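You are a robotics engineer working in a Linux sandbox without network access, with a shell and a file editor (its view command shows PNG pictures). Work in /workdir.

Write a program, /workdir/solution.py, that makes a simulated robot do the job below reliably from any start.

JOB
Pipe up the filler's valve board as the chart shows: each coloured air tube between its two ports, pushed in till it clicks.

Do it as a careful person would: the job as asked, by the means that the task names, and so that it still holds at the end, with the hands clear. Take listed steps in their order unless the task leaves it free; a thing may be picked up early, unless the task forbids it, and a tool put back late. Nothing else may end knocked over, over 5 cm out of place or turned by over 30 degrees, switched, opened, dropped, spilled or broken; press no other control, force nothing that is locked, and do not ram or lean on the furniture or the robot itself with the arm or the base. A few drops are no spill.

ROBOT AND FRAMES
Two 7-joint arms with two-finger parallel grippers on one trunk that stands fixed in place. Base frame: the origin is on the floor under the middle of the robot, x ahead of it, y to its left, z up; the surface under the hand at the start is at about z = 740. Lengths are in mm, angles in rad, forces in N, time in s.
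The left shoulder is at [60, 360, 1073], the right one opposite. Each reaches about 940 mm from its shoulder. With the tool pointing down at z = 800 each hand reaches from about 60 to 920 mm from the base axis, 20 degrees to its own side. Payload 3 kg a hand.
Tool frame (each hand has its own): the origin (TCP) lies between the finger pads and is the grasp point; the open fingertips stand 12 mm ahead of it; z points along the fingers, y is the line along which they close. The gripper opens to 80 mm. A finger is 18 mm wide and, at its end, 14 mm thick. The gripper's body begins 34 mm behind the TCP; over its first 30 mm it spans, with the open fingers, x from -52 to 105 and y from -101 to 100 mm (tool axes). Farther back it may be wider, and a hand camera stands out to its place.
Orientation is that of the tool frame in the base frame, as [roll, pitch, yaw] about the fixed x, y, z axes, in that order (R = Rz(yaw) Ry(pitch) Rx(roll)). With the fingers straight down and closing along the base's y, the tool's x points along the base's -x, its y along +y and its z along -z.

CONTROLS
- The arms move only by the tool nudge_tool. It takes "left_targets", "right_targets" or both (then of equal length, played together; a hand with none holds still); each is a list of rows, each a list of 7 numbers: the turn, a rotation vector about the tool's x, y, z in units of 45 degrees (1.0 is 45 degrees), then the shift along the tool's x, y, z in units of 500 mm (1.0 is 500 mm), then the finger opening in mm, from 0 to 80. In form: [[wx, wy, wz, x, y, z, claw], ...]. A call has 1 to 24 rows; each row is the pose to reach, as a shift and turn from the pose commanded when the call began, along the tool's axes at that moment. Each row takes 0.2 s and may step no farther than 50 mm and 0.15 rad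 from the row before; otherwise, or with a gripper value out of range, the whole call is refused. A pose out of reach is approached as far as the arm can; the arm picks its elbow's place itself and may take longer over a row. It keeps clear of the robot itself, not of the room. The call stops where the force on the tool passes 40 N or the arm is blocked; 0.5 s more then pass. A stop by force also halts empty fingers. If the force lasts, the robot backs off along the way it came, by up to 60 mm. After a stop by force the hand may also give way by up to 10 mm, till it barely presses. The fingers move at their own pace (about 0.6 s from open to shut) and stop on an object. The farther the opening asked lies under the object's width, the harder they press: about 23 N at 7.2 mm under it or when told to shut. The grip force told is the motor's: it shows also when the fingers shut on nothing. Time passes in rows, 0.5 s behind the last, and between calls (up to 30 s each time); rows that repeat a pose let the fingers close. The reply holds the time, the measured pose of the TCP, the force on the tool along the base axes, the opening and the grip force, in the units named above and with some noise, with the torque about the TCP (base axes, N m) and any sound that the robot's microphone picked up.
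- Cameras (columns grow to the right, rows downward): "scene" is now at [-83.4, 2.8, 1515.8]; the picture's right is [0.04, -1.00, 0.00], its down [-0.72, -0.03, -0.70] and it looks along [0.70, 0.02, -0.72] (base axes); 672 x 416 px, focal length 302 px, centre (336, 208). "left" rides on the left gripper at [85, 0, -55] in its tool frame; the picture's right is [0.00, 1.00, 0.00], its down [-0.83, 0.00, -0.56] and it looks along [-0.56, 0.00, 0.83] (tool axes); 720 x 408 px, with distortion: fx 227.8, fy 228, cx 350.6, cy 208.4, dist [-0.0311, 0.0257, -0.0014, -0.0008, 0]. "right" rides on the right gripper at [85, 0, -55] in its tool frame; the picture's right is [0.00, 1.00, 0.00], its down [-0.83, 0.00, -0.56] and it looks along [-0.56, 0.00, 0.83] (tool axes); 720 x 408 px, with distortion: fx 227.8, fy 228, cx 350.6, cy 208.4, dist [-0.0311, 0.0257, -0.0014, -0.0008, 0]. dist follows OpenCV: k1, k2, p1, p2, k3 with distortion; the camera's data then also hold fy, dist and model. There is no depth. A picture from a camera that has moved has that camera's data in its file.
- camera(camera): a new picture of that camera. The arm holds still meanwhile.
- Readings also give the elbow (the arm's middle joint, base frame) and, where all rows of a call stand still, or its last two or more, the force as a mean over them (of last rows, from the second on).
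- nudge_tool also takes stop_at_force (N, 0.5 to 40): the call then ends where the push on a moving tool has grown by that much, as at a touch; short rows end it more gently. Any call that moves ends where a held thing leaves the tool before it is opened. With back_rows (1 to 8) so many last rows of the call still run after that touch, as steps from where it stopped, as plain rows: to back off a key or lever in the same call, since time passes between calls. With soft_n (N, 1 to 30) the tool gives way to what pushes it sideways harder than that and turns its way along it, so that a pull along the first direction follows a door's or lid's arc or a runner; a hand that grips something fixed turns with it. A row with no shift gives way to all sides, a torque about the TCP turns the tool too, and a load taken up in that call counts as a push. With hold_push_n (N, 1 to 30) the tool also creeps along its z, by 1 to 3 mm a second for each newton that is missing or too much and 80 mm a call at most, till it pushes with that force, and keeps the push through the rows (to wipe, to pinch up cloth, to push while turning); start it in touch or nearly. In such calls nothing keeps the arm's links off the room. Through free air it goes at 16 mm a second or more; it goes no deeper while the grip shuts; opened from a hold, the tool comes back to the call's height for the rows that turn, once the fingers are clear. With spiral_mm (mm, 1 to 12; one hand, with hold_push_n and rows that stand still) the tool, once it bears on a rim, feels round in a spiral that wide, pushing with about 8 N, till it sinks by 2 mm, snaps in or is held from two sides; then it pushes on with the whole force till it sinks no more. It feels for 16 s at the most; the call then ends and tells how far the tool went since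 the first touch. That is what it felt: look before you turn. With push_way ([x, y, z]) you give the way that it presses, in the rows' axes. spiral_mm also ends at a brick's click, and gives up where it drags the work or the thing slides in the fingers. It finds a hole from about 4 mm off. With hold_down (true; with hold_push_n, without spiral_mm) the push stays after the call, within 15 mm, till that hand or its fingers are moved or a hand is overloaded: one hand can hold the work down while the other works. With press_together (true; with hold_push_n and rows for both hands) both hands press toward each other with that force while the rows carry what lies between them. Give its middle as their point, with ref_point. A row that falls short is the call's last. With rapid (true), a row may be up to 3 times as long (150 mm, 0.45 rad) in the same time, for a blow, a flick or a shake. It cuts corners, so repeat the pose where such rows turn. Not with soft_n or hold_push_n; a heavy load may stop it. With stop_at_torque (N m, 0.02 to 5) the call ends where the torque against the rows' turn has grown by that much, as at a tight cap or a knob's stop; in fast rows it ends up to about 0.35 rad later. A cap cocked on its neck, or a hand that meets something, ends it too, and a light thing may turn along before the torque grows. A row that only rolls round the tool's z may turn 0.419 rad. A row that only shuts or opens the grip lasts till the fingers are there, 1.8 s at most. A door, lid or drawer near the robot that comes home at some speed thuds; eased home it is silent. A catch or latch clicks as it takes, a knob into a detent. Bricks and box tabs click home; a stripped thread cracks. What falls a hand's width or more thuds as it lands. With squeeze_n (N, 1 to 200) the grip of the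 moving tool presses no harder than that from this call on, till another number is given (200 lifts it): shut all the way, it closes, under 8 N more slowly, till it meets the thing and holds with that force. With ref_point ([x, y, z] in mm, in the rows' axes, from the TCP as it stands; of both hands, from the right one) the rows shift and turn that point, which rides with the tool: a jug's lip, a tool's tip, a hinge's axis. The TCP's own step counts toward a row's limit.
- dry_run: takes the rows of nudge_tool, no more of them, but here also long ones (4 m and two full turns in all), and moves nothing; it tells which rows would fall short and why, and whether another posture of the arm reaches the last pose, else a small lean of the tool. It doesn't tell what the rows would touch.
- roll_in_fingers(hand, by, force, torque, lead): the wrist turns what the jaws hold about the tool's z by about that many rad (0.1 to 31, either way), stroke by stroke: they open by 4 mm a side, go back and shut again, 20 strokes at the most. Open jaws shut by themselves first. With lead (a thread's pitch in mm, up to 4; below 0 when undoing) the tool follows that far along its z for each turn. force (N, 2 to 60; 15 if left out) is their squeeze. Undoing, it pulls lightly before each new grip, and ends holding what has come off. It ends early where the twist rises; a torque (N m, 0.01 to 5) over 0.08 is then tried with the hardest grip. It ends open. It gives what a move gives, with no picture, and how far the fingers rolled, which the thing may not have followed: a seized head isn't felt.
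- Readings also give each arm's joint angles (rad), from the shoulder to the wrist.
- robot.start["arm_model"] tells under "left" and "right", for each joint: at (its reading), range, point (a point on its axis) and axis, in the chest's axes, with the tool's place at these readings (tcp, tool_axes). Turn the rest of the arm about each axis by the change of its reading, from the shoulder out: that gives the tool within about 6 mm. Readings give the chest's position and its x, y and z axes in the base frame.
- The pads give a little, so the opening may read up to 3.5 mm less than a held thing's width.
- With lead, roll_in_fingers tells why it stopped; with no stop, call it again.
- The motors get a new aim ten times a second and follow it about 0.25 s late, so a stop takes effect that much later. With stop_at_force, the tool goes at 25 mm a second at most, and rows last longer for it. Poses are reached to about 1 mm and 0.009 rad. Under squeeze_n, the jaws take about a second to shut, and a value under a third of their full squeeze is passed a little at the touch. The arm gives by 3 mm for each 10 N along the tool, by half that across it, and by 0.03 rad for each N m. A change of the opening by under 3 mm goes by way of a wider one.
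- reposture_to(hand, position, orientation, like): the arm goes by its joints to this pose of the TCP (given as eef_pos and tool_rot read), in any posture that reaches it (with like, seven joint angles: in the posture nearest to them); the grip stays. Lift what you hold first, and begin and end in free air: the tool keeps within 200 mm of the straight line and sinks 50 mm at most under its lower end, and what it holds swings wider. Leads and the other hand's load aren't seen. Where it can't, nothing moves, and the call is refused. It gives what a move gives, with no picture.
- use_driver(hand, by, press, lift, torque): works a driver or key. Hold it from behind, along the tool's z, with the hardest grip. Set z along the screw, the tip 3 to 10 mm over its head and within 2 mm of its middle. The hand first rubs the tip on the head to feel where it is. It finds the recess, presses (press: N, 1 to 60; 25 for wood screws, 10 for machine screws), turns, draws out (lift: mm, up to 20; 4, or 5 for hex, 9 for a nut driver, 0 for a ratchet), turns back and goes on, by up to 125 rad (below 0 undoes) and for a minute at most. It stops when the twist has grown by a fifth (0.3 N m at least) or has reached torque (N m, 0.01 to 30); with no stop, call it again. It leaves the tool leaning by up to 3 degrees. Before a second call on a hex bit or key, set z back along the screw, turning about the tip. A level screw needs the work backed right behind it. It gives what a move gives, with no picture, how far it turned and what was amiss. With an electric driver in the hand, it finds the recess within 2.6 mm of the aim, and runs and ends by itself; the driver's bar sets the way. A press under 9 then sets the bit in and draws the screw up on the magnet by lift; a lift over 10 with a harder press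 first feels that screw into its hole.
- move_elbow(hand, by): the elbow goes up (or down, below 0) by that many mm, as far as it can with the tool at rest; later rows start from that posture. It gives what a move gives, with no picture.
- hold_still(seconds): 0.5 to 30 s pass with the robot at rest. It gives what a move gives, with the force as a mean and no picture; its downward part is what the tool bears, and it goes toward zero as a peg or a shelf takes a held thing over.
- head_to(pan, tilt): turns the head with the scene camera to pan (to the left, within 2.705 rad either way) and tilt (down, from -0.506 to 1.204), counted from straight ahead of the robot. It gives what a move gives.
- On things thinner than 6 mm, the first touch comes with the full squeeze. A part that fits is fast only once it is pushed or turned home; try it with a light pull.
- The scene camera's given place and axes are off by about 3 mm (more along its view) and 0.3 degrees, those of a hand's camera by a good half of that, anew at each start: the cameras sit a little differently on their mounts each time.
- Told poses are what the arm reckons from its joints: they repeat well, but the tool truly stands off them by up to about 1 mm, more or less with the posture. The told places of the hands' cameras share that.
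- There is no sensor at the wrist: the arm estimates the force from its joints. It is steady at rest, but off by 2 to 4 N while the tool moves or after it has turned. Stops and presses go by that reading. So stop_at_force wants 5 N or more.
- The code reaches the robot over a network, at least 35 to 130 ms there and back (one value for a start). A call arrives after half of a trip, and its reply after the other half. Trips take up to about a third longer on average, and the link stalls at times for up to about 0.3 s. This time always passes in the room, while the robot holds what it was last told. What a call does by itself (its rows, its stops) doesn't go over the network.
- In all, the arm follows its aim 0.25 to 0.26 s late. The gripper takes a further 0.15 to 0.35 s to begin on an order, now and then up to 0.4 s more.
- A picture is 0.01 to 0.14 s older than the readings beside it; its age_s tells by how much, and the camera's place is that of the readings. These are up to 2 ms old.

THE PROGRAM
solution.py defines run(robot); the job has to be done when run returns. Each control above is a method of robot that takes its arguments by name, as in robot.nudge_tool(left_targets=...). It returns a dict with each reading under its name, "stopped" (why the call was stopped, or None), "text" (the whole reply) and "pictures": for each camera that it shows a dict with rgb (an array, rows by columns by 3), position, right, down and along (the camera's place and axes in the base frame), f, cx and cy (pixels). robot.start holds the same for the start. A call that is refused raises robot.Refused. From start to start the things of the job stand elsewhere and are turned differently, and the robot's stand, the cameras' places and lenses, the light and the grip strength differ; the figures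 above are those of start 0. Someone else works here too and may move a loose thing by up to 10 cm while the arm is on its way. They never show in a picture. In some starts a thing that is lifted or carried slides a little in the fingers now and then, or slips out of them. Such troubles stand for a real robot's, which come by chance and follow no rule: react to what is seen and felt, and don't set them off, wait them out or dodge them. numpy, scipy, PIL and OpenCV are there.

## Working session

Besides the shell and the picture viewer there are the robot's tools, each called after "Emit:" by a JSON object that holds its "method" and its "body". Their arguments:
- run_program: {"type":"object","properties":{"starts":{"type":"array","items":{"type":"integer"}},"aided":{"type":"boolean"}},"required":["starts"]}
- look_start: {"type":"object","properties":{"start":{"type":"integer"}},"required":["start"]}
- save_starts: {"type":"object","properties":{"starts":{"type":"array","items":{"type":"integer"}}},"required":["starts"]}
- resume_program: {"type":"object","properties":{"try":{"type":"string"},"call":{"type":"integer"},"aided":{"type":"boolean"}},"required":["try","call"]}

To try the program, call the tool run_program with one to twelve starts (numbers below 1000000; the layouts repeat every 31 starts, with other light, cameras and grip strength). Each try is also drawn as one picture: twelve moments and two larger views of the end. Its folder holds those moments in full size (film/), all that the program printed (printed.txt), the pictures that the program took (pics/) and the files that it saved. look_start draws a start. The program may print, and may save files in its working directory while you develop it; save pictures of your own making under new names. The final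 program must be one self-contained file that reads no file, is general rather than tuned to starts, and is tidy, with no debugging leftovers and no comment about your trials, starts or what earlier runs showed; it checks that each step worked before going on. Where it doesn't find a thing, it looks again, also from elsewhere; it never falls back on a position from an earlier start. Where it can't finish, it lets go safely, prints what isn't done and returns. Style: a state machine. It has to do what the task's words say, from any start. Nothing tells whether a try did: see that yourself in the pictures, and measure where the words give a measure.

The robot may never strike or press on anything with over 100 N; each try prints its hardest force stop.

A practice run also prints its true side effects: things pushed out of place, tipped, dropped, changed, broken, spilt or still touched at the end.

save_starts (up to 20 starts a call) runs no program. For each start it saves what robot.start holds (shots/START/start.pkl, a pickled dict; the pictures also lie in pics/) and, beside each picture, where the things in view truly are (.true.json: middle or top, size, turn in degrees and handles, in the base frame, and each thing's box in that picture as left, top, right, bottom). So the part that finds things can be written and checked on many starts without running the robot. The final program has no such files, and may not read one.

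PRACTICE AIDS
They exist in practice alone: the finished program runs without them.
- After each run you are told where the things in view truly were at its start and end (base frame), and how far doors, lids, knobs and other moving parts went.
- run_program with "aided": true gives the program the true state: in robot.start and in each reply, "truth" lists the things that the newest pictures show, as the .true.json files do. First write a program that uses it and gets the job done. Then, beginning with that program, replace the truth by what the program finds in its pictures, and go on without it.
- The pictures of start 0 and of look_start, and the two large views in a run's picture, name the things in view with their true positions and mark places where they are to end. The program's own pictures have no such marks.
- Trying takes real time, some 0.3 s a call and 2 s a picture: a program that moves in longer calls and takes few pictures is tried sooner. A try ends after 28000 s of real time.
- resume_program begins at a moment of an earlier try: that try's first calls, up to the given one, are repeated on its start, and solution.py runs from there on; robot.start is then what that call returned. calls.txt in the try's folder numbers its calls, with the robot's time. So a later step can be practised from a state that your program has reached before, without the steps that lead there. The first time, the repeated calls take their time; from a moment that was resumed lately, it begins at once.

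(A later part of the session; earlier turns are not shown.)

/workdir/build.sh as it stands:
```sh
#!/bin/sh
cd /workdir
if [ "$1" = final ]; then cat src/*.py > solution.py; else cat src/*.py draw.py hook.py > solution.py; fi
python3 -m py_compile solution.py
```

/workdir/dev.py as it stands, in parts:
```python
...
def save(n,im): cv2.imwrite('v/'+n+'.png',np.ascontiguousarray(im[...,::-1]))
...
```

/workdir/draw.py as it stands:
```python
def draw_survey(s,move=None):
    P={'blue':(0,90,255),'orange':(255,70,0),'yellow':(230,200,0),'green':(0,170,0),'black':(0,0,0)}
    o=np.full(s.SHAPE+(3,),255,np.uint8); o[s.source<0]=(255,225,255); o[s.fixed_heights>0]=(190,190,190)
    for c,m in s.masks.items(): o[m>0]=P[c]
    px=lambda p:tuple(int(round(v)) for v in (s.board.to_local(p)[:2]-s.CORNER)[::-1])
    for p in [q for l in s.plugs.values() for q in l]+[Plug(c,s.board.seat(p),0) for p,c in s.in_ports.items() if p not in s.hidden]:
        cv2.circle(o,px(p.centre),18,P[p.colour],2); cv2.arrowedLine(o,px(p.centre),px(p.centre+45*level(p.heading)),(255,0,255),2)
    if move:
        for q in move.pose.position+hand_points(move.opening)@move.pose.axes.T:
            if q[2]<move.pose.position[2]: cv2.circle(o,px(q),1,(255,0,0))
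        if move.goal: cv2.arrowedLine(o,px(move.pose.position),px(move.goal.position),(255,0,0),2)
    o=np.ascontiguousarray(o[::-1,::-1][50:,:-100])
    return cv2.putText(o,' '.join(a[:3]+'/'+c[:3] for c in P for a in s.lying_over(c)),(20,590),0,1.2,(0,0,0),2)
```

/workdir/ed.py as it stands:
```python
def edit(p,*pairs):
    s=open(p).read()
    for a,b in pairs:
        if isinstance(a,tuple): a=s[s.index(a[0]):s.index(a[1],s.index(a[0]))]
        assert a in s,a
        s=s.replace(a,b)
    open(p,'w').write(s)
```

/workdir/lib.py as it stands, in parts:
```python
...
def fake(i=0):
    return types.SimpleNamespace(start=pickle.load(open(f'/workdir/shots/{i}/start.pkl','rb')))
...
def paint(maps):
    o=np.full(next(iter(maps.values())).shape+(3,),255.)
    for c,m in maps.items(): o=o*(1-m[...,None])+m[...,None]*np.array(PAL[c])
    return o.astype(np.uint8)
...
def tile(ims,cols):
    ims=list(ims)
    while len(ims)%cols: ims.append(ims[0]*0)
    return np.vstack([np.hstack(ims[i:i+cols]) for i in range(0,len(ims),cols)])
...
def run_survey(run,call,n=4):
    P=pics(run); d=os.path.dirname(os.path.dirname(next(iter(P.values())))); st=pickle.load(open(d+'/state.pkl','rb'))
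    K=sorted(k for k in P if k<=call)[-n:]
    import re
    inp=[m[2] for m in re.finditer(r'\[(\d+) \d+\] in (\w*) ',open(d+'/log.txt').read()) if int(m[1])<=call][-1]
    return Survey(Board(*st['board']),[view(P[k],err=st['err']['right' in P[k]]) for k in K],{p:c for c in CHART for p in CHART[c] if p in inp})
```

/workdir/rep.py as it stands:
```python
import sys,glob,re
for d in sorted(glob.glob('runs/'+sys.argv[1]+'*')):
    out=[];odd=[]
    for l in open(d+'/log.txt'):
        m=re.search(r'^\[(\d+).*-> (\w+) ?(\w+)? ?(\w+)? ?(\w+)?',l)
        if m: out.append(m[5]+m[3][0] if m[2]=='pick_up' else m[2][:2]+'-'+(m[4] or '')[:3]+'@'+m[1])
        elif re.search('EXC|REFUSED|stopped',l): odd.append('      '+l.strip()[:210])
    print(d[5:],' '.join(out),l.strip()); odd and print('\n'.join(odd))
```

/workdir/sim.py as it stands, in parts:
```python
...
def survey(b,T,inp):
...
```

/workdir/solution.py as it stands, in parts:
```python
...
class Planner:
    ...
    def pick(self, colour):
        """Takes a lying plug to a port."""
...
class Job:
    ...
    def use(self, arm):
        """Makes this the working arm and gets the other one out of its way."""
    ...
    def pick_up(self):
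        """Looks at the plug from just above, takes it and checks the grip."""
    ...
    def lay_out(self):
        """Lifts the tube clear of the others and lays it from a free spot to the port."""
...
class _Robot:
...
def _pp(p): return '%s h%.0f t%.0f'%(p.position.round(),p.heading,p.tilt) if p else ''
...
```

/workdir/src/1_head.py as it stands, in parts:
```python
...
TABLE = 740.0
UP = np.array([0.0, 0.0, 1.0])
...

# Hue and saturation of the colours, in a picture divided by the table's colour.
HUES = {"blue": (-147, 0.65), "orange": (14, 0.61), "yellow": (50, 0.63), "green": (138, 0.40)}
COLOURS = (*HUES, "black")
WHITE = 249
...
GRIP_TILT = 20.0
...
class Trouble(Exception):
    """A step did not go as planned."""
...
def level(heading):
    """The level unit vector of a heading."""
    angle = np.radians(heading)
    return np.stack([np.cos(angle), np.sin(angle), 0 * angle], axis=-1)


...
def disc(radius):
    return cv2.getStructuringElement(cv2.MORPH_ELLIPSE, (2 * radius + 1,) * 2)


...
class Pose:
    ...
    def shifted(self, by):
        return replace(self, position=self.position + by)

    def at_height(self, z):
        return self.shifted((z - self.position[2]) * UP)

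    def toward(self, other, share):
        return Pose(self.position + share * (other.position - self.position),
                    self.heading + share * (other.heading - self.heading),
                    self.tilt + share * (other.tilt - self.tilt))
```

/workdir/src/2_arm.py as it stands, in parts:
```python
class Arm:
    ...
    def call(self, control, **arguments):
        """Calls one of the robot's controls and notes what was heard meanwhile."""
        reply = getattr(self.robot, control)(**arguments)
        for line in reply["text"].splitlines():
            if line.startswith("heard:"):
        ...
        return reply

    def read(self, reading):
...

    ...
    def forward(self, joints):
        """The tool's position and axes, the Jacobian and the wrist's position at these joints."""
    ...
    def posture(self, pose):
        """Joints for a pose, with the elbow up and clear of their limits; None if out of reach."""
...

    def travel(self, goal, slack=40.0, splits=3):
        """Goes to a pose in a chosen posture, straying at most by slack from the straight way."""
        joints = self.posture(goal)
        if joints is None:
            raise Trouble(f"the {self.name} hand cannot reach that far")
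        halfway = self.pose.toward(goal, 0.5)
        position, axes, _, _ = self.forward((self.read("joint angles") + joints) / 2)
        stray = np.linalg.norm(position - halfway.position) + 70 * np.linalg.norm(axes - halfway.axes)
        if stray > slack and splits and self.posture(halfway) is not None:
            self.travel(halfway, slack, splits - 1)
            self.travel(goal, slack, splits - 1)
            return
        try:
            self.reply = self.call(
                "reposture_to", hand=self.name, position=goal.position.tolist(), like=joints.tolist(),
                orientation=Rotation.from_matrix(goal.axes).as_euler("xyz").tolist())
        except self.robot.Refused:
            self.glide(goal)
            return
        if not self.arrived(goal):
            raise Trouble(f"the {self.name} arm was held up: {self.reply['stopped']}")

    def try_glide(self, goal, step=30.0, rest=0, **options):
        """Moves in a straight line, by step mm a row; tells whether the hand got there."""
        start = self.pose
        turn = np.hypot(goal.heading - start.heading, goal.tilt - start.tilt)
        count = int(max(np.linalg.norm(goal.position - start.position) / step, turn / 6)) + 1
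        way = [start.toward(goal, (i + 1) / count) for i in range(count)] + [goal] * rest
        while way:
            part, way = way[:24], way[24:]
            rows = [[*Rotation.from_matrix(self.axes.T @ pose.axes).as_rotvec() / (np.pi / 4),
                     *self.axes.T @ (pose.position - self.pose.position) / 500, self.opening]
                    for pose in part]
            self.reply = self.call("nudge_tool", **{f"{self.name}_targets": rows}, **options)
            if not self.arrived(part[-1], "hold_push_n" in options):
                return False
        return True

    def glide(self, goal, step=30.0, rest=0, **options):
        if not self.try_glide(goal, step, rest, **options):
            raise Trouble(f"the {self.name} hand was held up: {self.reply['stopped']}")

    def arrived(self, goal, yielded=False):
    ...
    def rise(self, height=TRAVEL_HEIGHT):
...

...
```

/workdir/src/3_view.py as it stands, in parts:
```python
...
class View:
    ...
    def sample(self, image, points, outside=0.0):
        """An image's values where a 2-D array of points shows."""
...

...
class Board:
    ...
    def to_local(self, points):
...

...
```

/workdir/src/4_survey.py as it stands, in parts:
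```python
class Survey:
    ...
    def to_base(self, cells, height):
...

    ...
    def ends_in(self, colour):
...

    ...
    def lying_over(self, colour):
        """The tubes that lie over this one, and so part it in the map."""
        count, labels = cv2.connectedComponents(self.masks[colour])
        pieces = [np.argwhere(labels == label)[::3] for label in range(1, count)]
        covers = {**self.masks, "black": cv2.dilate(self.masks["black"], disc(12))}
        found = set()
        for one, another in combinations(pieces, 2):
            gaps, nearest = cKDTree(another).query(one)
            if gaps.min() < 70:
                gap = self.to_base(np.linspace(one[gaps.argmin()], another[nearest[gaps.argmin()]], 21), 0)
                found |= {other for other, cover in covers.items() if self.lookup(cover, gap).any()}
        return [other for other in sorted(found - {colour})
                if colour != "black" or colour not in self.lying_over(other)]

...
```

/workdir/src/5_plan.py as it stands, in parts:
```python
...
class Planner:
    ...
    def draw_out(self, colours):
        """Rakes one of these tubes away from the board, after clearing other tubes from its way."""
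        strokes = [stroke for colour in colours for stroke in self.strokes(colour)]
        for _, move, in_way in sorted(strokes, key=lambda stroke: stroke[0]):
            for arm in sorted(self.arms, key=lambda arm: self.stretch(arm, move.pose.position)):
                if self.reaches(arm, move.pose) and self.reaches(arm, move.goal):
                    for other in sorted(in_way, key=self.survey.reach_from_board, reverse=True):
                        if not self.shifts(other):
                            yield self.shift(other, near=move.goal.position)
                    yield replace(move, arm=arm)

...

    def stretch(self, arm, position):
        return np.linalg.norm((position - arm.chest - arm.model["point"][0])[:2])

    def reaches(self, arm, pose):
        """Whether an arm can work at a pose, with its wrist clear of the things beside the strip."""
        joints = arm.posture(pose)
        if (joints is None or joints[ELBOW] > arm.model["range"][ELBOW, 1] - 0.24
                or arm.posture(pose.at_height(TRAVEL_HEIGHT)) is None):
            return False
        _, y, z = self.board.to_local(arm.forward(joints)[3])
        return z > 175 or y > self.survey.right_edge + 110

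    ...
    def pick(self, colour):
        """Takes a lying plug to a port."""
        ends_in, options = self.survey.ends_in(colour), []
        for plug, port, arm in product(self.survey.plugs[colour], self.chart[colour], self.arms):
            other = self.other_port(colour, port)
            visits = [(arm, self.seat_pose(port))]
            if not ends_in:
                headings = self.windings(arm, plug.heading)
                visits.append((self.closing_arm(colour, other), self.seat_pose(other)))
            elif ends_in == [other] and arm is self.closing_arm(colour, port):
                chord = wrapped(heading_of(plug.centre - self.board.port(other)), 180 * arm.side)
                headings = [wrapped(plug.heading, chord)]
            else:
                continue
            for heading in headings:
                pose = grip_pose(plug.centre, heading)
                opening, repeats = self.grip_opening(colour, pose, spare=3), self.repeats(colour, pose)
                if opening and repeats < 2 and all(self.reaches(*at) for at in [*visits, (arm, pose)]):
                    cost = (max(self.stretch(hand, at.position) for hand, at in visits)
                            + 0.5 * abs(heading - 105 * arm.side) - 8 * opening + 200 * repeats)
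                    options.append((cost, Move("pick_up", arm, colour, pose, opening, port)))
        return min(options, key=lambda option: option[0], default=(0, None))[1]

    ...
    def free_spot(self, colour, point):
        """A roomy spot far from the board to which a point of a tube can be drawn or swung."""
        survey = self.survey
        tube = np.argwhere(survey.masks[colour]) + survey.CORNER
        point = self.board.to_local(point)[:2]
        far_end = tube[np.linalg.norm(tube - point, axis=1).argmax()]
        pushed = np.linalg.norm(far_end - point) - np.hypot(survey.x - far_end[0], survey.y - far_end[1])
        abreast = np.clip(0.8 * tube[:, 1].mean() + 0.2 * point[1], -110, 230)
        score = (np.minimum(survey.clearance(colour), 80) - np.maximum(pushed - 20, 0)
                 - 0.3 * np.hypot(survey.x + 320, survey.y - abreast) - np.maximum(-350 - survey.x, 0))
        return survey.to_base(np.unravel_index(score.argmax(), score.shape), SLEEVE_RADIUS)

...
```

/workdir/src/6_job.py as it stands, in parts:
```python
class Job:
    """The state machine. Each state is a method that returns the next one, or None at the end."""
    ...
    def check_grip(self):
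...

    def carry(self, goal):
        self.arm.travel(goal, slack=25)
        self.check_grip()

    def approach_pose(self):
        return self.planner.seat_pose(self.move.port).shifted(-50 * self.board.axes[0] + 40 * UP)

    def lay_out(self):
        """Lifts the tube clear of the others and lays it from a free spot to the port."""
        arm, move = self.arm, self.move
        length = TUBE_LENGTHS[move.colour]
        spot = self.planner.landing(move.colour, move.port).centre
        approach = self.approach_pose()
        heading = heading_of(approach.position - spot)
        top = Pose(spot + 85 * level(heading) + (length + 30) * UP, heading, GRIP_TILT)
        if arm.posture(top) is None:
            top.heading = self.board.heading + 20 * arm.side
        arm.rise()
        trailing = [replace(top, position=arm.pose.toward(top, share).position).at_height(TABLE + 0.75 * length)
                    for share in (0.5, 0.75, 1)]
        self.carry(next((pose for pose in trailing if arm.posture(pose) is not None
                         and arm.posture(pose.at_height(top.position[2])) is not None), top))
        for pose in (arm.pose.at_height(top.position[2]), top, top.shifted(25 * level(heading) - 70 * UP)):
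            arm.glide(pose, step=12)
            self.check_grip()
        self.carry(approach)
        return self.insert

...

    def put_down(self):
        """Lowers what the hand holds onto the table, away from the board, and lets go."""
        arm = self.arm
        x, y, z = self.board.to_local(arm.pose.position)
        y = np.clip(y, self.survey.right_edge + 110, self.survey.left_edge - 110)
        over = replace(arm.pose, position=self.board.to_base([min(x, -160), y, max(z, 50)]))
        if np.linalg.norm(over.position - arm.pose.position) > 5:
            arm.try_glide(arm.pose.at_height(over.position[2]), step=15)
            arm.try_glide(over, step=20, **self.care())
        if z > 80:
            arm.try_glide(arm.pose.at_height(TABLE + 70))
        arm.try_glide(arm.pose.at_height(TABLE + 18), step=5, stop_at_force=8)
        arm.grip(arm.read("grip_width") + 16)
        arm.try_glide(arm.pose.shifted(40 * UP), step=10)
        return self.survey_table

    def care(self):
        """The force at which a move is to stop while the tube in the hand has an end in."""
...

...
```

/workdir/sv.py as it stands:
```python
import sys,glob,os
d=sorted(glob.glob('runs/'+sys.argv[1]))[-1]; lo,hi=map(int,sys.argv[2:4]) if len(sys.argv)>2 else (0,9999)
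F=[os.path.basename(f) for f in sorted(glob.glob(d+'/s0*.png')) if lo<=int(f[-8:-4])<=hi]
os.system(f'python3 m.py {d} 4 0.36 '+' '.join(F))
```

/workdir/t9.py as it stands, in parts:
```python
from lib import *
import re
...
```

Emit:
{"method": "run_program", "body": {"starts": [62,87,40,36,46,59], "aided": true}}

```text
start 62: the program ran to its end; ended at 781 s after 490 calls; force stops 0; side effects: none; picture: runs/012_start62/film.png
truly, at the start (base frame, mm): blue air tube middle [469.0, -11.0, 743.0]; blue plug middle [482.0, 220.0, 747.0], turned 176.0 degrees; blue plug middle [457.0, -241.0, 747.0], turned -2.0 degrees; orange air tube middle [583.0, 18.0, 743.0]; orange plug middle [569.0, 248.0, 747.0], turned 4.0 degrees; orange plug middle [597.0, -212.0, 747.0], turned -175.0 degrees; yellow air tube middle [646.0, 96.0, 744.0]; yellow plug middle [678.0, 284.0, 747.0], turned 168.0 degrees; yellow plug middle [640.0, -93.0, 747.0], turned 6.0 degrees; green air tube middle [699.0, -44.0, 744.0]; green plug middle [685.0, 156.0, 747.0], turned 9.0 degrees; green plug middle [694.0, -244.0, 747.0], turned 177.0 degrees; black air tube middle [727.0, 121.0, 744.0]; black plug middle [735.0, 292.0, 748.0], turned 168.0 degrees; black plug middle [723.0, -50.0, 748.0], turned 153.0 degrees; check valve middle [547.0, -340.0, 763.0], turned 90.0 degrees
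truly, at the end (base frame, mm): blue air tube middle [638.0, 200.0, 759.0]; blue plug middle [744.0, 81.0, 778.0], turned 48.0 degrees; blue plug middle [744.0, 325.0, 777.0], turned 105.0 degrees; orange air tube middle [639.0, 125.0, 757.0]; orange plug middle [745.0, 5.0, 778.0], turned -81.0 degrees; orange plug middle [744.0, 250.0, 778.0], turned -158.0 degrees; yellow air tube middle [648.0, 111.0, 761.0]; yellow plug middle [745.0, 43.0, 778.0], turned -91.0 degrees; yellow plug middle [744.0, 180.0, 777.0], turned -87.0 degrees; green air tube middle [647.0, -118.0, 759.0]; green plug middle [745.0, -33.0, 778.0], turned 90.0 degrees; green plug middle [745.0, -203.0, 778.0], turned 90.0 degrees; black air tube middle [653.0, -107.0, 765.0]; black plug middle [744.0, -147.0, 779.0], turned 145.0 degrees; black plug middle [744.0, -71.0, 778.0], turned 104.0 degrees; check valve middle [547.0, -460.0, 763.0], turned 90.0 degrees
All ten plugs clicked home.

start 87: the program ran to its end; ended at 857 s after 522 calls; force stops 0; side effects: none; picture: runs/012_start87/film.png
truly, at the start (base frame, mm): blue air tube middle [483.0, -27.0, 743.0]; blue plug middle [485.0, 204.0, 747.0], turned 179.0 degrees; blue plug middle [483.0, -257.0, 747.0], turned 0.0 degrees; orange air tube middle [575.0, -69.0, 743.0]; orange plug middle [565.0, 161.0, 747.0], turned 3.0 degrees; orange plug middle [583.0, -300.0, 747.0], turned -178.0 degrees; yellow air tube middle [586.0, 72.0, 744.0]; yellow plug middle [572.0, 262.0, 747.0], turned 5.0 degrees; yellow plug middle [598.0, -118.0, 747.0], turned -177.0 degrees; green air tube middle [697.0, -109.0, 746.0]; green plug middle [766.0, 79.0, 747.0], turned -28.0 degrees; green plug middle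 [650.0, -304.0, 747.0], turned 171.0 degrees; black air tube middle [728.0, 72.0, 744.0]; black plug middle [735.0, 242.0, 747.0], turned 173.0 degrees; black plug middle [743.0, -97.0, 747.0], turned 10.0 degrees; cylinder middle [613.0, -390.0, 781.0], turned 90.0 degrees
truly, at the end (base frame, mm): blue air tube middle [638.0, 152.0, 759.0]; blue plug middle [745.0, 31.0, 779.0], turned -126.0 degrees; blue plug middle [744.0, 275.0, 777.0], turned 172.0 degrees; orange air tube middle [638.0, 77.0, 756.0]; orange plug middle [744.0, 200.0, 777.0], turned 82.0 degrees; orange plug middle [744.0, -45.0, 778.0], turned 91.0 degrees; yellow air tube middle [648.0, 64.0, 760.0]; yellow plug middle [744.0, 130.0, 778.0], turned -96.0 degrees; yellow plug middle [745.0, -7.0, 778.0], turned -90.0 degrees; green air tube middle [646.0, -166.0, 759.0]; green plug middle [745.0, -253.0, 778.0], turned -88.0 degrees; green plug middle [745.0, -83.0, 778.0], turned -90.0 degrees; black air tube middle [656.0, -160.0, 762.0]; black plug middle [744.0, -121.0, 778.0], turned 90.0 degrees; black plug middle [745.0, -197.0, 778.0], turned 89.0 degrees; check valve middle [547.0, -450.0, 763.0], turned 90.0 degrees
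lay_out: the right hand was held up: None
All ten plugs clicked home.

start 40: the program ran to its end; ended at 786 s after 480 calls; force stops 0; side effects: none; picture: runs/012_start40/film.png
truly, at the start (base frame, mm): blue air tube middle [494.0, 3.0, 743.0]; blue plug middle [526.0, 232.0, 747.0], turned 172.0 degrees; blue plug middle [464.0, -226.0, 747.0], turned -7.0 degrees; orange air tube middle [559.0, 53.0, 743.0]; orange plug middle [562.0, 284.0, 747.0], turned 0.0 degrees; orange plug middle [554.0, -178.0, 747.0], turned 178.0 degrees; yellow air tube middle [688.0, 119.0, 744.0]; yellow plug middle [645.0, 305.0, 747.0], turned 33.0 degrees; yellow plug middle [741.0, -64.0, 748.0], turned -58.0 degrees; green air tube middle [732.0, -140.0, 744.0]; green plug middle [734.0, 61.0, 747.0], turned -1.0 degrees; green plug middle [749.0, -339.0, 747.0], turned -171.0 degrees; black air tube middle [681.0, -44.0, 745.0]; black plug middle [697.0, 126.0, 748.0], turned 175.0 degrees; black plug middle [677.0, -215.0, 748.0], turned -1.0 degrees; check valve middle [547.0, -390.0, 763.0], turned 90.0 degrees
truly, at the end (base frame, mm): blue air tube middle [638.0, 152.0, 760.0]; blue plug middle [745.0, 31.0, 778.0], turned -96.0 degrees; blue plug middle [745.0, 275.0, 778.0], turned 103.0 degrees; orange air tube middle [638.0, 76.0, 757.0]; orange plug middle [744.0, 200.0, 777.0], turned -66.0 degrees; orange plug middle [745.0, -45.0, 778.0], turned -100.0 degrees; yellow air tube middle [647.0, 63.0, 759.0]; yellow plug middle [744.0, 130.0, 777.0], turned -66.0 degrees; yellow plug middle [744.0, -7.0, 778.0], turned -94.0 degrees; green air tube middle [646.0, -166.0, 759.0]; green plug middle [745.0, -253.0, 778.0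], turned 74.0 degrees; green plug middle [744.0, -83.0, 778.0], turned -96.0 degrees; black air tube middle [654.0, -156.0, 764.0]; black plug middle [744.0, -197.0, 778.0], turned 94.0 degrees; black plug middle [744.0, -121.0, 778.0], turned 93.0 degrees; check valve middle [547.0, -450.0, 763.0], turned 90.0 degrees
All ten plugs clicked home.

start 36: the program ran to its end; ended at 795 s after 484 calls; force stops 0; side effects: none; picture: runs/012_start36/film.png
truly, at the start (base frame, mm): blue air tube middle [483.0, -33.0, 743.0]; blue plug middle [457.0, 197.0, 747.0], turned -174.0 degrees; blue plug middle [510.0, -262.0, 747.0], turned 7.0 degrees; orange air tube middle [687.0, 100.0, 744.0]; orange plug middle [636.0, 325.0, 747.0], turned 13.0 degrees; orange plug middle [735.0, -126.0, 748.0], turned -157.0 degrees; yellow air tube middle [723.0, -42.0, 744.0]; yellow plug middle [730.0, 148.0, 747.0], turned 2.0 degrees; yellow plug middle [716.0, -233.0, 747.0], turned 174.0 degrees; green air tube middle [650.0, -100.0, 744.0]; green plug middle [639.0, 100.0, 747.0], turned -177.0 degrees; green plug middle [664.0, -300.0, 747.0], turned 4.0 degrees; black air tube middle [686.0, 56.0, 745.0]; black plug middle [716.0, 224.0, 747.0], turned 171.0 degrees; black plug middle [670.0, -113.0, 747.0], turned -3.0 degrees; cylinder middle [613.0, -390.0, 781.0], turned 90.0 degrees
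truly, at the end (base frame, mm): blue air tube middle [638.0, 151.0, 759.0]; blue plug middle [744.0, 31.0, 778.0], turned 102.0 degrees; blue plug middle [744.0, 275.0, 778.0], turned 94.0 degrees; orange air tube middle [637.0, 76.0, 760.0]; orange plug middle [744.0, 200.0, 777.0], turned -91.0 degrees; orange plug middle [745.0, -45.0, 778.0], turned -89.0 degrees; yellow air tube middle [647.0, 63.0, 759.0]; yellow plug middle [745.0, 130.0, 778.0], turned -90.0 degrees; yellow plug middle [744.0, -7.0, 777.0], turned -96.0 degrees; green air tube middle [646.0, -168.0, 758.0]; green plug middle [744.0, -83.0, 778.0], turned 89.0 degrees; green plug middle [744.0, -253.0, 778.0], turned 91.0 degrees; black air tube middle [654.0, -160.0, 768.0]; black plug middle [744.0, -121.0, 778.0], turned 90.0 degrees; black plug middle [745.0, -197.0, 778.0], turned 90.0 degrees; check valve middle [547.0, -450.0, 763.0], turned 90.0 degrees
All ten plugs clicked home.

start 46: the program ran to its end; ended at 993 s after 591 calls; force stops 0; side effects: none; picture: runs/012_start46/film.png
truly, at the start (base frame, mm): blue air tube middle [625.0, 11.0, 743.0]; blue plug middle [662.0, 239.0, 747.0], turned 170.0 degrees; blue plug middle [590.0, -217.0, 747.0], turned -8.0 degrees; orange air tube middle [565.0, -148.0, 743.0]; orange plug middle [596.0, 80.0, 747.0], turned -7.0 degrees; orange plug middle [531.0, -377.0, 747.0], turned 171.0 degrees; yellow air tube middle [740.0, -17.0, 744.0]; yellow plug middle [729.0, 174.0, 747.0], turned 4.0 degrees; yellow plug middle [749.0, -207.0, 747.0], turned -178.0 degrees; green air tube middle [680.0, -203.0, 744.0]; green plug middle [695.0, -3.0, 747.0], turned 175.0 degrees; green plug middle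 [666.0, -404.0, 747.0], turned -3.0 degrees; black air tube middle [775.0, -109.0, 744.0]; black plug middle [769.0, 62.0, 747.0], turned -178.0 degrees; black plug middle [784.0, -279.0, 747.0], turned 3.0 degrees; check valve middle [597.0, -490.0, 763.0], turned 90.0 degrees
truly, at the end (base frame, mm): blue air tube middle [688.0, 53.0, 758.0]; blue plug middle [794.0, 175.0, 777.0], turned 83.0 degrees; blue plug middle [794.0, -69.0, 778.0], turned 89.0 degrees; orange air tube middle [688.0, -22.0, 762.0]; orange plug middle [795.0, 100.0, 778.0], turned -55.0 degrees; orange plug middle [794.0, -145.0, 779.0], turned -68.0 degrees; yellow air tube middle [700.0, -32.0, 759.0]; yellow plug middle [794.0, 30.0, 778.0], turned 90.0 degrees; yellow plug middle [794.0, -107.0, 778.0], turned 87.0 degrees; green air tube middle [695.0, -266.0, 759.0]; green plug middle [794.0, -183.0, 778.0], turned -93.0 degrees; green plug middle [794.0, -353.0, 777.0], turned -103.0 degrees; black air tube middle [703.0, -259.0, 767.0]; black plug middle [794.0, -297.0, 779.0], turned 92.0 degrees; black plug middle [794.0, -220.0, 777.0], turned 91.0 degrees; check valve middle [597.0, -490.0, 763.0], turned 90.0 degrees
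All ten plugs clicked home.

start 59: the program ran to its end; ended at 800 s after 485 calls; force stops 0; side effects: wj orange tube a on the floor; wj orange tube b on the floor; picture: runs/012_start59/film.png
truly, at the start (base frame, mm): blue air tube middle [473.0, -13.0, 743.0]; blue plug middle [487.0, 217.0, 747.0], turned 176.0 degrees; blue plug middle [461.0, -244.0, 747.0], turned -3.0 degrees; orange air tube middle [543.0, 69.0, 743.0]; orange plug middle [583.0, 296.0, 747.0], turned -10.0 degrees; orange plug middle [500.0, -157.0, 747.0], turned 169.0 degrees; yellow air tube middle [617.0, 109.0, 744.0]; yellow plug middle [638.0, 298.0, 747.0], turned -6.0 degrees; yellow plug middle [594.0, -81.0, 747.0], turned 173.0 degrees; green air tube middle [659.0, -66.0, 744.0]; green plug middle [636.0, 133.0, 747.0], turned -174.0 degrees; green plug middle [684.0, -265.0, 747.0], turned 8.0 degrees; black air tube middle [726.0, 51.0, 744.0]; black plug middle [734.0, 221.0, 747.0], turned 177.0 degrees; black plug middle [720.0, -120.0, 747.0], turned -2.0 degrees; check valve middle [547.0, -390.0, 763.0], turned 90.0 degrees
truly, at the end (base frame, mm): blue air tube middle [638.0, 151.0, 759.0]; blue plug middle [745.0, 31.0, 778.0], turned 90.0 degrees; blue plug middle [744.0, 275.0, 778.0], turned 89.0 degrees; yellow air tube middle [647.0, 63.0, 762.0]; yellow plug middle [744.0, 130.0, 778.0], turned -90.0 degrees; yellow plug middle [745.0, -7.0, 778.0], turned -90.0 degrees; green air tube middle [647.0, -167.0, 760.0]; green plug middle [745.0, -83.0, 778.0], turned 90.0 degrees; green plug middle [745.0, -253.0, 779.0], turned 74.0 degrees; black air tube middle [654.0, -158.0, 766.0]; black plug middle [745.0, -197.0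, 779.0], turned -108.0 degrees; black plug middle [744.0, -121.0, 778.0], turned -96.0 degrees; check valve middle [547.0, -450.0, 763.0], turned 90.0 degrees; check valve middle [547.0, -390.0, 763.0], turned 90.0 degrees; check valve middle [547.0, -510.0, 763.0], turned 90.0 degrees; cylinder middle [613.0, -450.0, 781.0], turned 90.0 degrees
lay_out: the right hand was held up: None
Not done: orange into port A, orange into port 3
```

```bash
cd /workdir; python3 rep.py 012 | cut -c1-200; grep -h "pull " runs/012*/log.txt | awk '{print $4,$5}' | sort | uniq -c | tr '\n' ' ' | tr -s ' '; echo; grep -ho "tilt [0-9]*" runs/012*/log.txt | sort | uniq -c | tr '\n' ' '| tr -s ' '
```

```text
012_start36 sh-gre@43 ra-bla@66 ra-yel@86 sh-yel@106 Al 3r 5r Cr Bl 2r 4r Dr 1l Rl fi-0@482 [484 795]    finish done 10
012_start40 ra-bla@43 sh-bla@63 ra-gre@86 Bl 2r sh-gre@176 4r Dr 5r Cr 3r Al 1l Rl fi-0@478 [480 786]    finish done 10
012_start46 sh-blu@45 ra-yel@68 sh-gre@89 sh-yel@113 ra-bla@136 sh-bla@156 Bl 2r 5r Cr Rl sh-blu@359 1r Al sh-ora@455 3r 4r Dr fi-0@588 [591 993]    finish done 10
012_start59 sh-yel@43 sh-gre@66 ra-bla@89 5r Cr 4r Dr 2r sh-yel@290 Bl 3r su-0@373 su-0@381 1l Rl su-0@459 su-0@467 su-0@475 fi-0@483 [485 800]    finish done 8
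      [358 611] lay_out EXC Trouble('the right hand was held up: None') [ 544.  198. 1238.] h-20 t20 w 13.4
      [361 619]    nudge_tool stopped:  ['heard: thud, thud'] [(([542.9, 197.8, 758. ]), ([-0.6, -1. ,  1.4]))]
012_start62 sh-yel@43 ra-gre@66 sh-gre@87 ra-bla@111 5r Cr 4l Dr 2l Bl 3l Al 1l Rl fi-0@488 [490 781]    finish done 10
012_start87 ra-bla@43 sh-ora@63 ra-gre@86 sh-gre@107 Bl 2r 4r Dr 5r 5l Cr 3r Al 1l Rl fi-0@520 [522 858]    finish done 10
      [280 448]   REFUSED reposture_to it found no way there; nothing moved
      [281 450] lay_out EXC Trouble('the right hand was held up: None') [606. 205. 926.] h-211 t20 w 13.6
      [423 678]    nudge_tool stopped: row 3 (left hand): it sank and bears again, or is held from two sides [] [(([736.4, 200.1, 792.7]), ([-2.5,  0.8,  1.1]))]
 1 False 3.0 1 False 4.1 1 True 0.1 3 True 0.7 1 True 0.8 3 True 0.9 6 True 1.0 4 True 1.1 3 True 1.2 11 True 1.3 8 True 1.4 5 True 1.5 5 True 1.6 3 True 1.7 2 True 1.8 1 True 1.9 1 True 2.0 1 True 2.1 
 1 tilt 100 1 tilt 82 1 tilt 83 1 tilt 84 3 tilt 86 1 tilt 87 3 tilt 88 3 tilt 89 27 tilt 90 7 tilt 91 4 tilt 92 4 tilt 93 2 tilt 94 
```

```bash
cd /workdir && python3 - <<'E'
from ed import edit
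edit('src/2_arm.py',
(('    def travel(self','    def try_glide'),'''    def stretch(self, position):
        """How far out from the shoulder a position lies."""
        return np.linalg.norm((position - self.chest - self.model["point"][0])[:2])

    def try_travel(self, goal, slack=40.0, splits=3):
        """Moves by the joints, at most slack off the straight way; tells whether the hand got there."""
        joints = self.posture(goal)
        if joints is None:
            return self.try_glide(goal)
        halfway = self.pose.toward(goal, 0.5)
        position, axes, _, _ = self.forward((self.read("joint angles") + joints) / 2)
        stray = np.linalg.norm(position - halfway.position) + 70 * np.linalg.norm(axes - halfway.axes)
        if stray > slack and splits and self.posture(halfway) is not None:
            if not self.try_travel(halfway, slack, splits - 1) and self.reply["stopped"]:
                return False
            return self.try_travel(goal, slack, splits - 1)
        try:
            self.reply = self.call(
                "reposture_to", hand=self.name, position=goal.position.tolist(), like=joints.tolist(),
                orientation=Rotation.from_matrix(goal.axes).as_euler("xyz").tolist())
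        except self.robot.Refused:
            return self.try_glide(goal)
        return self.arrived(goal)

    def travel(self, goal, slack=40.0):
        self.insist(self.try_travel(goal, slack))

'''),
('''        if not self.try_glide(goal, step, rest, **options):
            raise Trouble(f"the {self.name} hand was held up: {self.reply['stopped']}")
''','''        self.insist(self.try_glide(goal, step, rest, **options))

    def insist(self, arrived):
        if not arrived:
            raise Trouble(f"the {self.name} hand fell short: {self.reply['stopped'] or 'out of reach'}")
'''))
edit('src/5_plan.py',
(('    def stretch(','    def reaches'),''),
('self.stretch(arm, ','arm.stretch('),
('max(self.stretch(hand, at.position) for hand, at in visits)','sum(max(hand.stretch(at.position) - 550, 0) ** 2 for hand, at in visits) / 400'),
('''        point = self.board.to_local(point)[:2]
        far_end''','''        point = self.board.to_local(point)[:2]
        far_end'''),
('''        abreast = np.clip(0.8''','''        carried = tube[(tube - point) @ (far_end - point) < 0]
        deepest = -390 + point[0] - carried[:, 0].min(initial=point[0] - 40)
        abreast = np.clip(0.8'''),
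('np.maximum(-350 - survey.x, 0)','2 * np.maximum(deepest - survey.x, 0)'))
edit('src/6_job.py',
(('    def carry(','    def approach_pose'),'''    def carry(self, goal, slowly=False):
        """Takes the held plug to a pose in free air, or as near to it as the arm gets."""
        arm = self.arm
        arrived = arm.try_glide(goal, step=12) if slowly else arm.try_travel(goal, slack=25)
        arm.insist(arrived or not arm.reply["stopped"])
        self.check_grip()

'''),
(('        trailing = [','        self.carry(approach)'),'''        places = [arm.pose.toward(top, share).position for share in (0.5, 0.65, 0.8)]
        hoist = replace(top, position=next((place for place in places if arm.stretch(place) < 600), top.position))
        self.carry(hoist.at_height(TABLE + 0.75 * length))
        for pose in (hoist.at_height(top.position[2]), top, top.shifted(25 * level(heading) - 70 * UP)):
            self.carry(pose, slowly=True)
'''),
(('    def put_down(','        arm.try_glide(arm.pose.at_height(TABLE + 18)'),'''    def put_down(self):
        """Lays what the hand holds on the table, clear of the board and the edges, and lets go."""
        arm = self.arm
        x, y, z = self.board.to_local(arm.pose.position)
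        y = np.clip(y, self.survey.right_edge + 110, self.survey.left_edge - 110)
        if self.move.state == "pick_up" and not self.survey.ends_in(self.move.colour):
            arm.rise(TABLE + 70)
            arm.try_travel(self.board.pose(-100, y, 70, 0, GRIP_TILT + 10), slack=10)
        else:
            arm.rise(TABLE + 50)
            over = self.board.to_base([min(x, -160), y, np.clip(z, 50, 80)])
            arm.try_glide(replace(arm.pose, position=over), step=20, **self.care())
'''))
E
./build.sh; python3 sim.py | cut -c1-100 | head -32;  python3 sv.py 012_start46 300 470
```

```text
0 sh-yel ra-gre ra-bla 5l Cr sh-gre 3l Al 1l Rl sh-yel 2l Bl 4l Dr cpu 0.5
1 sh-ora sh-gre ra-bla 5l Cr 2r Bl 1r Rl 3r Al 4r Dr cpu 0.4
2 5r Cr Bl 2r 4r Dr 1l Rl sh-ora 3r Al cpu 0.2
3 sh-blu sh-yel ra-bla sh-bla ra-gre sh-gre 4r Dr 2r Bl Al 3r 5r Cr 1r Rl cpu 0.4
4 ra-gre sh-ora sh-yel ra-bla 4r Dr 5r Cr 1l Rl Al 3r Bl 2r cpu 0.3
5 sh-gre ra-yel sh-ora ra-bla sh-yel 5l Cr 1l Rl 2r Bl 4r Dr Al 3r cpu 0.5
6 ra-bla sh-bla 4r Dr sh-yel 1l Rl 5r Cr Al 3r 2r Bl cpu 0.3
7 sh-bla Al 3r 4r Dr Bl 2r 1l Rl 5r Cr cpu 0.3
8 sh-ora sh-gre ra-bla sh-bla 3l Al 2l Bl 1l Rl 4r Dr 5l Cr cpu 0.3
9 ra-bla sh-bla ra-gre sh-gre Bl 2r 3r Al 1l Rl 4r Dr 5r Cr cpu 0.4
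10 sh-gre ra-bla sh-bla ra-yel Bl 2r 3r Al 1l Rl 4r Dr 5r Cr cpu 0.4
11 sh-gre ra-bla 5r Cr Al 3r 1l Rl sh-gre 4r Dr 2r Bl cpu 0.3
12 sh-yel ra-bla 5l Cr 4l Dr 3l Al 1l Rl 2l Bl cpu 0.3
13 5r Cr 2r Bl Al 3r 1r Rl 4r Dr cpu 0.2
14 sh-yel sh-gre ra-bla 5l Cr 3l Al 1l Rl 2l Bl 4r Dr cpu 0.4
15 sh-blu ra-yel sh-gre sh-yel ra-bla 5r Cr Bl 2r Rl 1r 4r Dr sh-ora 3r Al cpu 0.4
16 ra-gre sh-gre sh-yel ra-bla 5r Cr 1l Rl Al 3r 4r Dr 2r Bl cpu 0.4
17 sh-yel ra-bla 5l Cr 4r Dr 1l Rl 3l Al 2l Bl cpu 0.4
18 ra-bla sh-yel sh-bla ra-gre 4r Dr 1r Rl Bl 2r 5r Cr 3r Al cpu 0.4
19 sh-ora ra-gre sh-gre Bl 2r 5r Cr 1l Rl 3r Al 4r Dr cpu 0.4
20 sh-gre ra-bla 5r Cr Bl 2r Al 3r 1l Rl 4r Dr cpu 0.3
21 ra-gre sh-gre 5l Cr 1l Rl 4r Dr sh-yel Bl 2r sh-ora 3r Al cpu 0.3
22 sh-ora sh-gre ra-bla 5r Cr Bl 2r Rl 1r 3r Al 4r Dr cpu 0.4
23 sh-bla 4r Dr sh-yel 1l Rl Al 3r 5r Cr sh-yel ra-yel 2r Bl cpu 0.2
24 sh-gre ra-yel ra-bla 5r Cr Bl 2r Al 3r 1l Rl 4r Dr cpu 0.4
25 ra-bla sh-ora ra-gre 5l Cr sh-gre Bl 2r 1l Rl 3r Al 4r Dr cpu 0.4
26 sh-ora ra-gre sh-gre ra-bla 5r Cr Bl 2r 1l Rl 3r Al sh-gre 4r Dr cpu 0.5
27 4l Dr sh-bla 2l Bl 1l Rl 5r Cr 3r Al cpu 0.3
28 sh-yel sh-gre ra-bla sh-bla Al 3r 1l Rl 5r Cr 2r Bl 4r Dr cpu 0.3
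29 sh-bla ra-gre sh-gre 2r Bl 1l Rl 4r Dr 5r Cr 3r Al cpu 0.3
30 sh-yel ra-bla 5r Cr Rl 1r Bl 2r sh-ora 3r Al STUCK cpu 0.5
```

View /workdir/v/a.png

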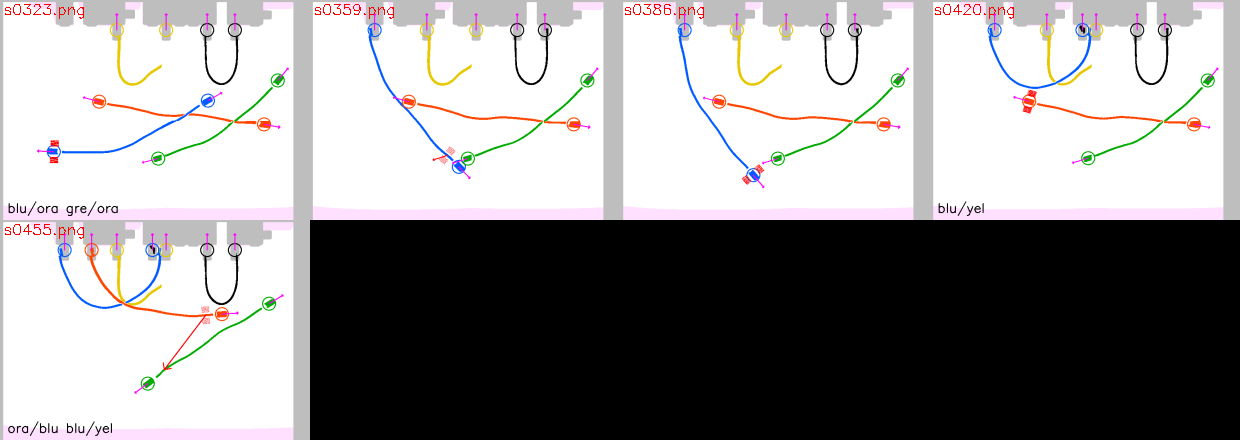

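```bash
cd /workdir && cat > t.py <<'E'
from lib import *
ims=[]
for c in (323,386,420):
    S=run_survey('012_start46',c)
    m=np.argwhere(cv2.dilate(S.masks['green'],disc(6))&cv2.dilate(S.masks['orange'],disc(6))).mean(0).astype(int)
    sl=np.s_[m[0]-30:m[0]+30,m[1]-30:m[1]+30]; v=S.views[S.source[tuple(m)]]
    P=S.to_base(np.moveaxis(np.mgrid[sl],0,-1),5)
    ims+=[cv2.resize(i,None,fx=3,fy=3,interpolation=0) for i in (v.sample(v.rgb,P),paint({k:S.masks[k][sl] for k in COLOURS}))]
save('a',tile(ims,6))
E
python3 t.py; python3 t9.py 012
```

```text
012_start36 oraA 0.98 -25 > 0.99 -23 h-31 | bla5 0.99 -20 > 0.99 -22 h-37 | yelB 1.00  -3 > 1.00  -5 h-6 | gre4 0.99 -15 > 1.00 -15 h-22 | blu1 0.96  35 > 1.00   7 h8
012_start40 yelB 1.00  -8 > 0.99 -17 h-31 | gre4 0.99 -20 > 0.99 -20 h-31 | bla5 1.00   2 > 1.01  -2 h-3 | ora3 0.96  35 > 0.96  34 h50 | blu1 0.96  35 > 0.95  36 h58
012_start46 yelB 1.00  -5 > 1.00  -0 h3 | bla5 0.99 -18 > 1.00 -19 h-28 | bluR 0.98 -28 > 0.97 -32 h-44 | oraA 0.90 -55 > 0.88 -64 h-94 | gre4 0.99 -15 > 0.99 -17 h-24
012_start59 bla5 1.00  -8 > 1.00  -7 h-11 | gre4 0.99 -15 > 0.98 -25 h-38 | yel2 0.99  15 > 0.98  24 h35 | blu1 0.96  35 > 0.69  71 h137
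012_start62 bla5 1.00  -8 > 1.01  -8 h-12 | gre4 0.99 -15 > 1.00  -9 h-12 | yel2 0.99  15 > 0.97  26 h38 | ora3 0.96  35 > 0.96  34 h51 | blu1 0.96  35 > 0.88  60 h88
012_start87 yelB 1.00 -10 > 1.00  -3 h-2 | gre4 1.00  -8 > 1.00  -9 h-12 | bla5 1.00  12 > 0.99  12 h22 | ora3 0.96  32 > 0.97  29 h39 | blu1 0.96  35 > 0.99 -10 h-14
```

View /workdir/v/a.png

```text
The path /workdir/v/a.png does not exist. Please provide a valid path.
```

```bash
cd /workdir && for s in 36 40 59 62 87; do n=$(grep "blue 1 " runs/012_start$s/log.txt | sed 's/\[\([0-9]*\).*/\1/'); grep "blue 1 " runs/012_start$s/log.txt | cut -c1-110; awk -v n=$n '$1>n+8 && $1<n+24 {printf "%s%.1f ", substr($4,1,1), $2-p} {p=$2}' runs/012_start$s/calls.txt; echo; done; cat >> t.py <<'E'
A=Job(fake(3)).arms[0]
for p in ([470,240,1085],[470,240,1237],[452,235,1237],[472,220,1167],[580,120,1000]):
    print(A.posture(Pose(np.array(p,float),-35,20)))
E
python3 t.py
```

```text
[411 677] in A35CB24D hidden  lying 20000 -> pick_up left blue 1 [456. 190. 756.] h89 t20 32  cpu 0.2
n1.3 n1.4 r2.4 r2.7 n3.2 n1.0 n1.9 r1.4 r1.3 r2.0 c0.0 n1.5 n1.1 n4.2 n1.6 
[407 670] in B24D5C3A hidden  lying 20000 -> pick_up left blue 1 [522. 229. 756.] h76 t20 32  cpu 0.1
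n1.6 n1.4 n1.4 r2.3 r2.4 n3.1 n1.4 n2.0 r1.4 r1.3 r1.9 c0.1 n1.4 n1.2 n3.5 
[390 656] in 5C4D2B hidden  lying 20000 -> pick_up left blue 1 [396. 207. 756.] h108 t20 32  cpu 0.1
n1.4 n1.4 r2.6 r2.9 n3.3 n1.2 n2.0 r1.3 r1.4 r1.9 c0.3 n1.4 n1.2 n3.8 n1.6 
[415 663] in 5C4D2B3A hidden  lying 20000 -> pick_up left blue 1 [478. 217. 756.] h86 t20 32  cpu 0.1
n1.4 n1.4 r2.4 r2.5 n3.1 n1.2 n1.9 r1.4 r1.5 r1.8 c0.1 n1.4 n1.2 n3.7 n1.6 
[448 739] in B24D5C3A hidden  lying 20000 -> pick_up left blue 1 [484. 201. 756.] h84 t20 32  cpu 0.2
n1.4 n1.5 r2.3 r2.6 n3.2 n0.9 n2.0 r1.3 r1.4 r2.0 c0.1 n1.4 n1.1 n4.0 n1.6 
[ 0.6  -0.57 -0.35  2.67 -0.12  0.68 -3.4 ]
[ 0.56 -0.64 -0.25  2.33 -0.06  1.09 -3.4 ]
[ 0.51 -0.68 -0.19  2.37 -0.03  1.1  -3.4 ]
[ 0.53 -0.6  -0.2   2.49 -0.03  0.9  -3.4 ]
[-0.12  0.05  0.55  2.34  0.09  0.42 -3.4 ]
```

View /workdir/v/a.png

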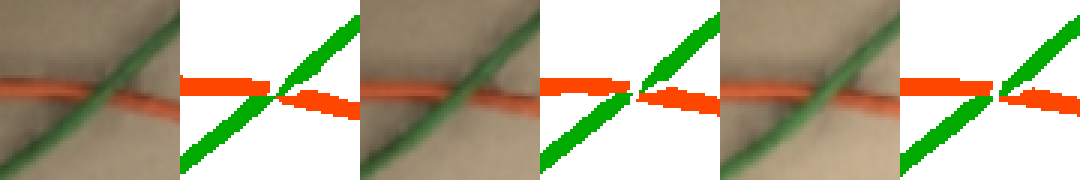

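```bash
cd /workdir && python3 - <<'E'
from ed import edit
edit('src/1_head.py',(('# Hue and saturation','COLOURS ='),'''# Hue and saturation of the colours, the most vivid first, in a picture divided by the table's colour.
HUES = {"orange": (14, 0.61), "yellow": (50, 0.63), "blue": (-147, 0.65), "green": (138, 0.40)}
'''))
edit('src/4_survey.py',
('''        """The tubes that lie over this one, and so part it in the map."""''','''        """The tubes that part this one in the map; where two part each other, the duller is on top."""'''),
('''        covers = {**self.masks, "black": cv2.dilate(self.masks["black"], disc(12))}
''','''        covers = {other: cv2.dilate(self.masks[other], disc(12 if other == "black" else 4)) for other in COLOURS}
'''),
('''if colour != "black" or colour not in''','''if COLOURS.index(other) > COLOURS.index(colour) or colour not in'''))
E
./build.sh; cat >> solution.py <<'E'
def run(robot):
    R=_Robot(robot); J=Job(R); s=J.locate_board
    while s!=J.choose: s=s()
    J.move=J.planner.pick('blue'); J.use(J.move.arm); J.pick_up(); print(J.move.port,J.arm.name)
    old=Job.carry; N=[0]
    def carry(self,goal,slowly=False):
        old(self,goal,slowly); N[0]+=1; print('carry',_pp(goal))
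        for i in range(18 if N[0]==2 else 1):
            r=R.camera(camera=self.arm.name); T=r['truth']; T=T.get('things',[]) if isinstance(T,dict) else T
            print('%.1f'%r['clock'],[np.int32(t['centre']).tolist() for t in T if t['name']=='blue plug' and np.linalg.norm(t['centre']-goal.position)>50],end='; ')
            _time.sleep(.3)
        print()
    Job.carry=carry
    J.lay_out()
E
```

```text
(no output)
```

Emit:
{"method": "run_program", "body": {"starts": [87], "aided": true}}

```text
start 87: the program crashed; ended at 82 s after 56 calls; force stops 0; side effects: wj blue tube a is still touched; picture: runs/013_start87/film.png
truly, at the start (base frame, mm): blue air tube middle [483.0, -27.0, 743.0]; blue plug middle [485.0, 204.0, 747.0], turned 179.0 degrees; blue plug middle [483.0, -257.0, 747.0], turned 0.0 degrees; orange air tube middle [575.0, -69.0, 743.0]; orange plug middle [565.0, 161.0, 747.0], turned 3.0 degrees; orange plug middle [583.0, -300.0, 747.0], turned -178.0 degrees; yellow air tube middle [586.0, 72.0, 744.0]; yellow plug middle [572.0, 262.0, 747.0], turned 5.0 degrees; yellow plug middle [598.0, -118.0, 747.0], turned -177.0 degrees; green air tube middle [697.0, -109.0, 746.0]; green plug middle [766.0, 79.0, 747.0], turned -28.0 degrees; green plug middle [650.0, -304.0, 747.0], turned 171.0 degrees; black air tube middle [728.0, 72.0, 744.0]; black plug middle [735.0, 242.0, 747.0], turned 173.0 degrees; black plug middle [743.0, -97.0, 747.0], turned 10.0 degrees; cylinder middle [613.0, -390.0, 781.0], turned 90.0 degrees
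truly, at the end (base frame, mm): blue air tube middle [385.0, 209.0, 916.0]; blue plug middle [471.0, 212.0, 1077.0], turned 50.0 degrees; blue plug middle [377.0, 74.0, 752.0], turned 177.0 degrees; orange air tube middle [575.0, -69.0, 743.0]; orange plug middle [565.0, 161.0, 747.0], turned 3.0 degrees; orange plug middle [583.0, -300.0, 747.0], turned -178.0 degrees; yellow air tube middle [586.0, 72.0, 744.0]; yellow plug middle [572.0, 262.0, 747.0], turned 5.0 degrees; yellow plug middle [598.0, -118.0, 747.0], turned -177.0 degrees; green air tube middle [697.0, -109.0, 746.0]; green plug middle [766.0, 79.0, 747.0], turned -28.0 degrees; green plug middle [650.0, -304.0, 747.0], turned 171.0 degrees; black air tube middle [728.0, 72.0, 744.0]; black plug middle [735.0, 242.0, 747.0], turned 173.0 degrees; black plug middle [743.0, -97.0, 747.0], turned 10.0 degrees; check valve middle [547.0, -450.0, 763.0], turned 90.0 degrees
1 left
carry [ 467.  215. 1085.] h-39 t20
Traceback (most recent call last):
  File "solution.py", line 1496, in run
    J.lay_out()
    ~~~~~~~~~^^
  File "solution.py", line 1457, in f
    try: r=old(self,*a,**k)
           ~~~^^^^^^^^^^^^^
  File "solution.py", line 1296, in lay_out
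    self.carry(hoist.at_height(TABLE + 0.75 * length))
    ~~~~~~~~~~^^^^^^^^^^^^^^^^^^^^^^^^^^^^^^^^^^^^^^^^
  File "solution.py", line 1492, in carry
    print('%.1f'%r['clock'],[np.int32(t['centre']).tolist() for t in T if t['name']=='blue plug' and np.linalg.norm(t['centre']-goal.position)>50],end='; ')
                 ~^^^^^^^^^
KeyError: 'clock'
```

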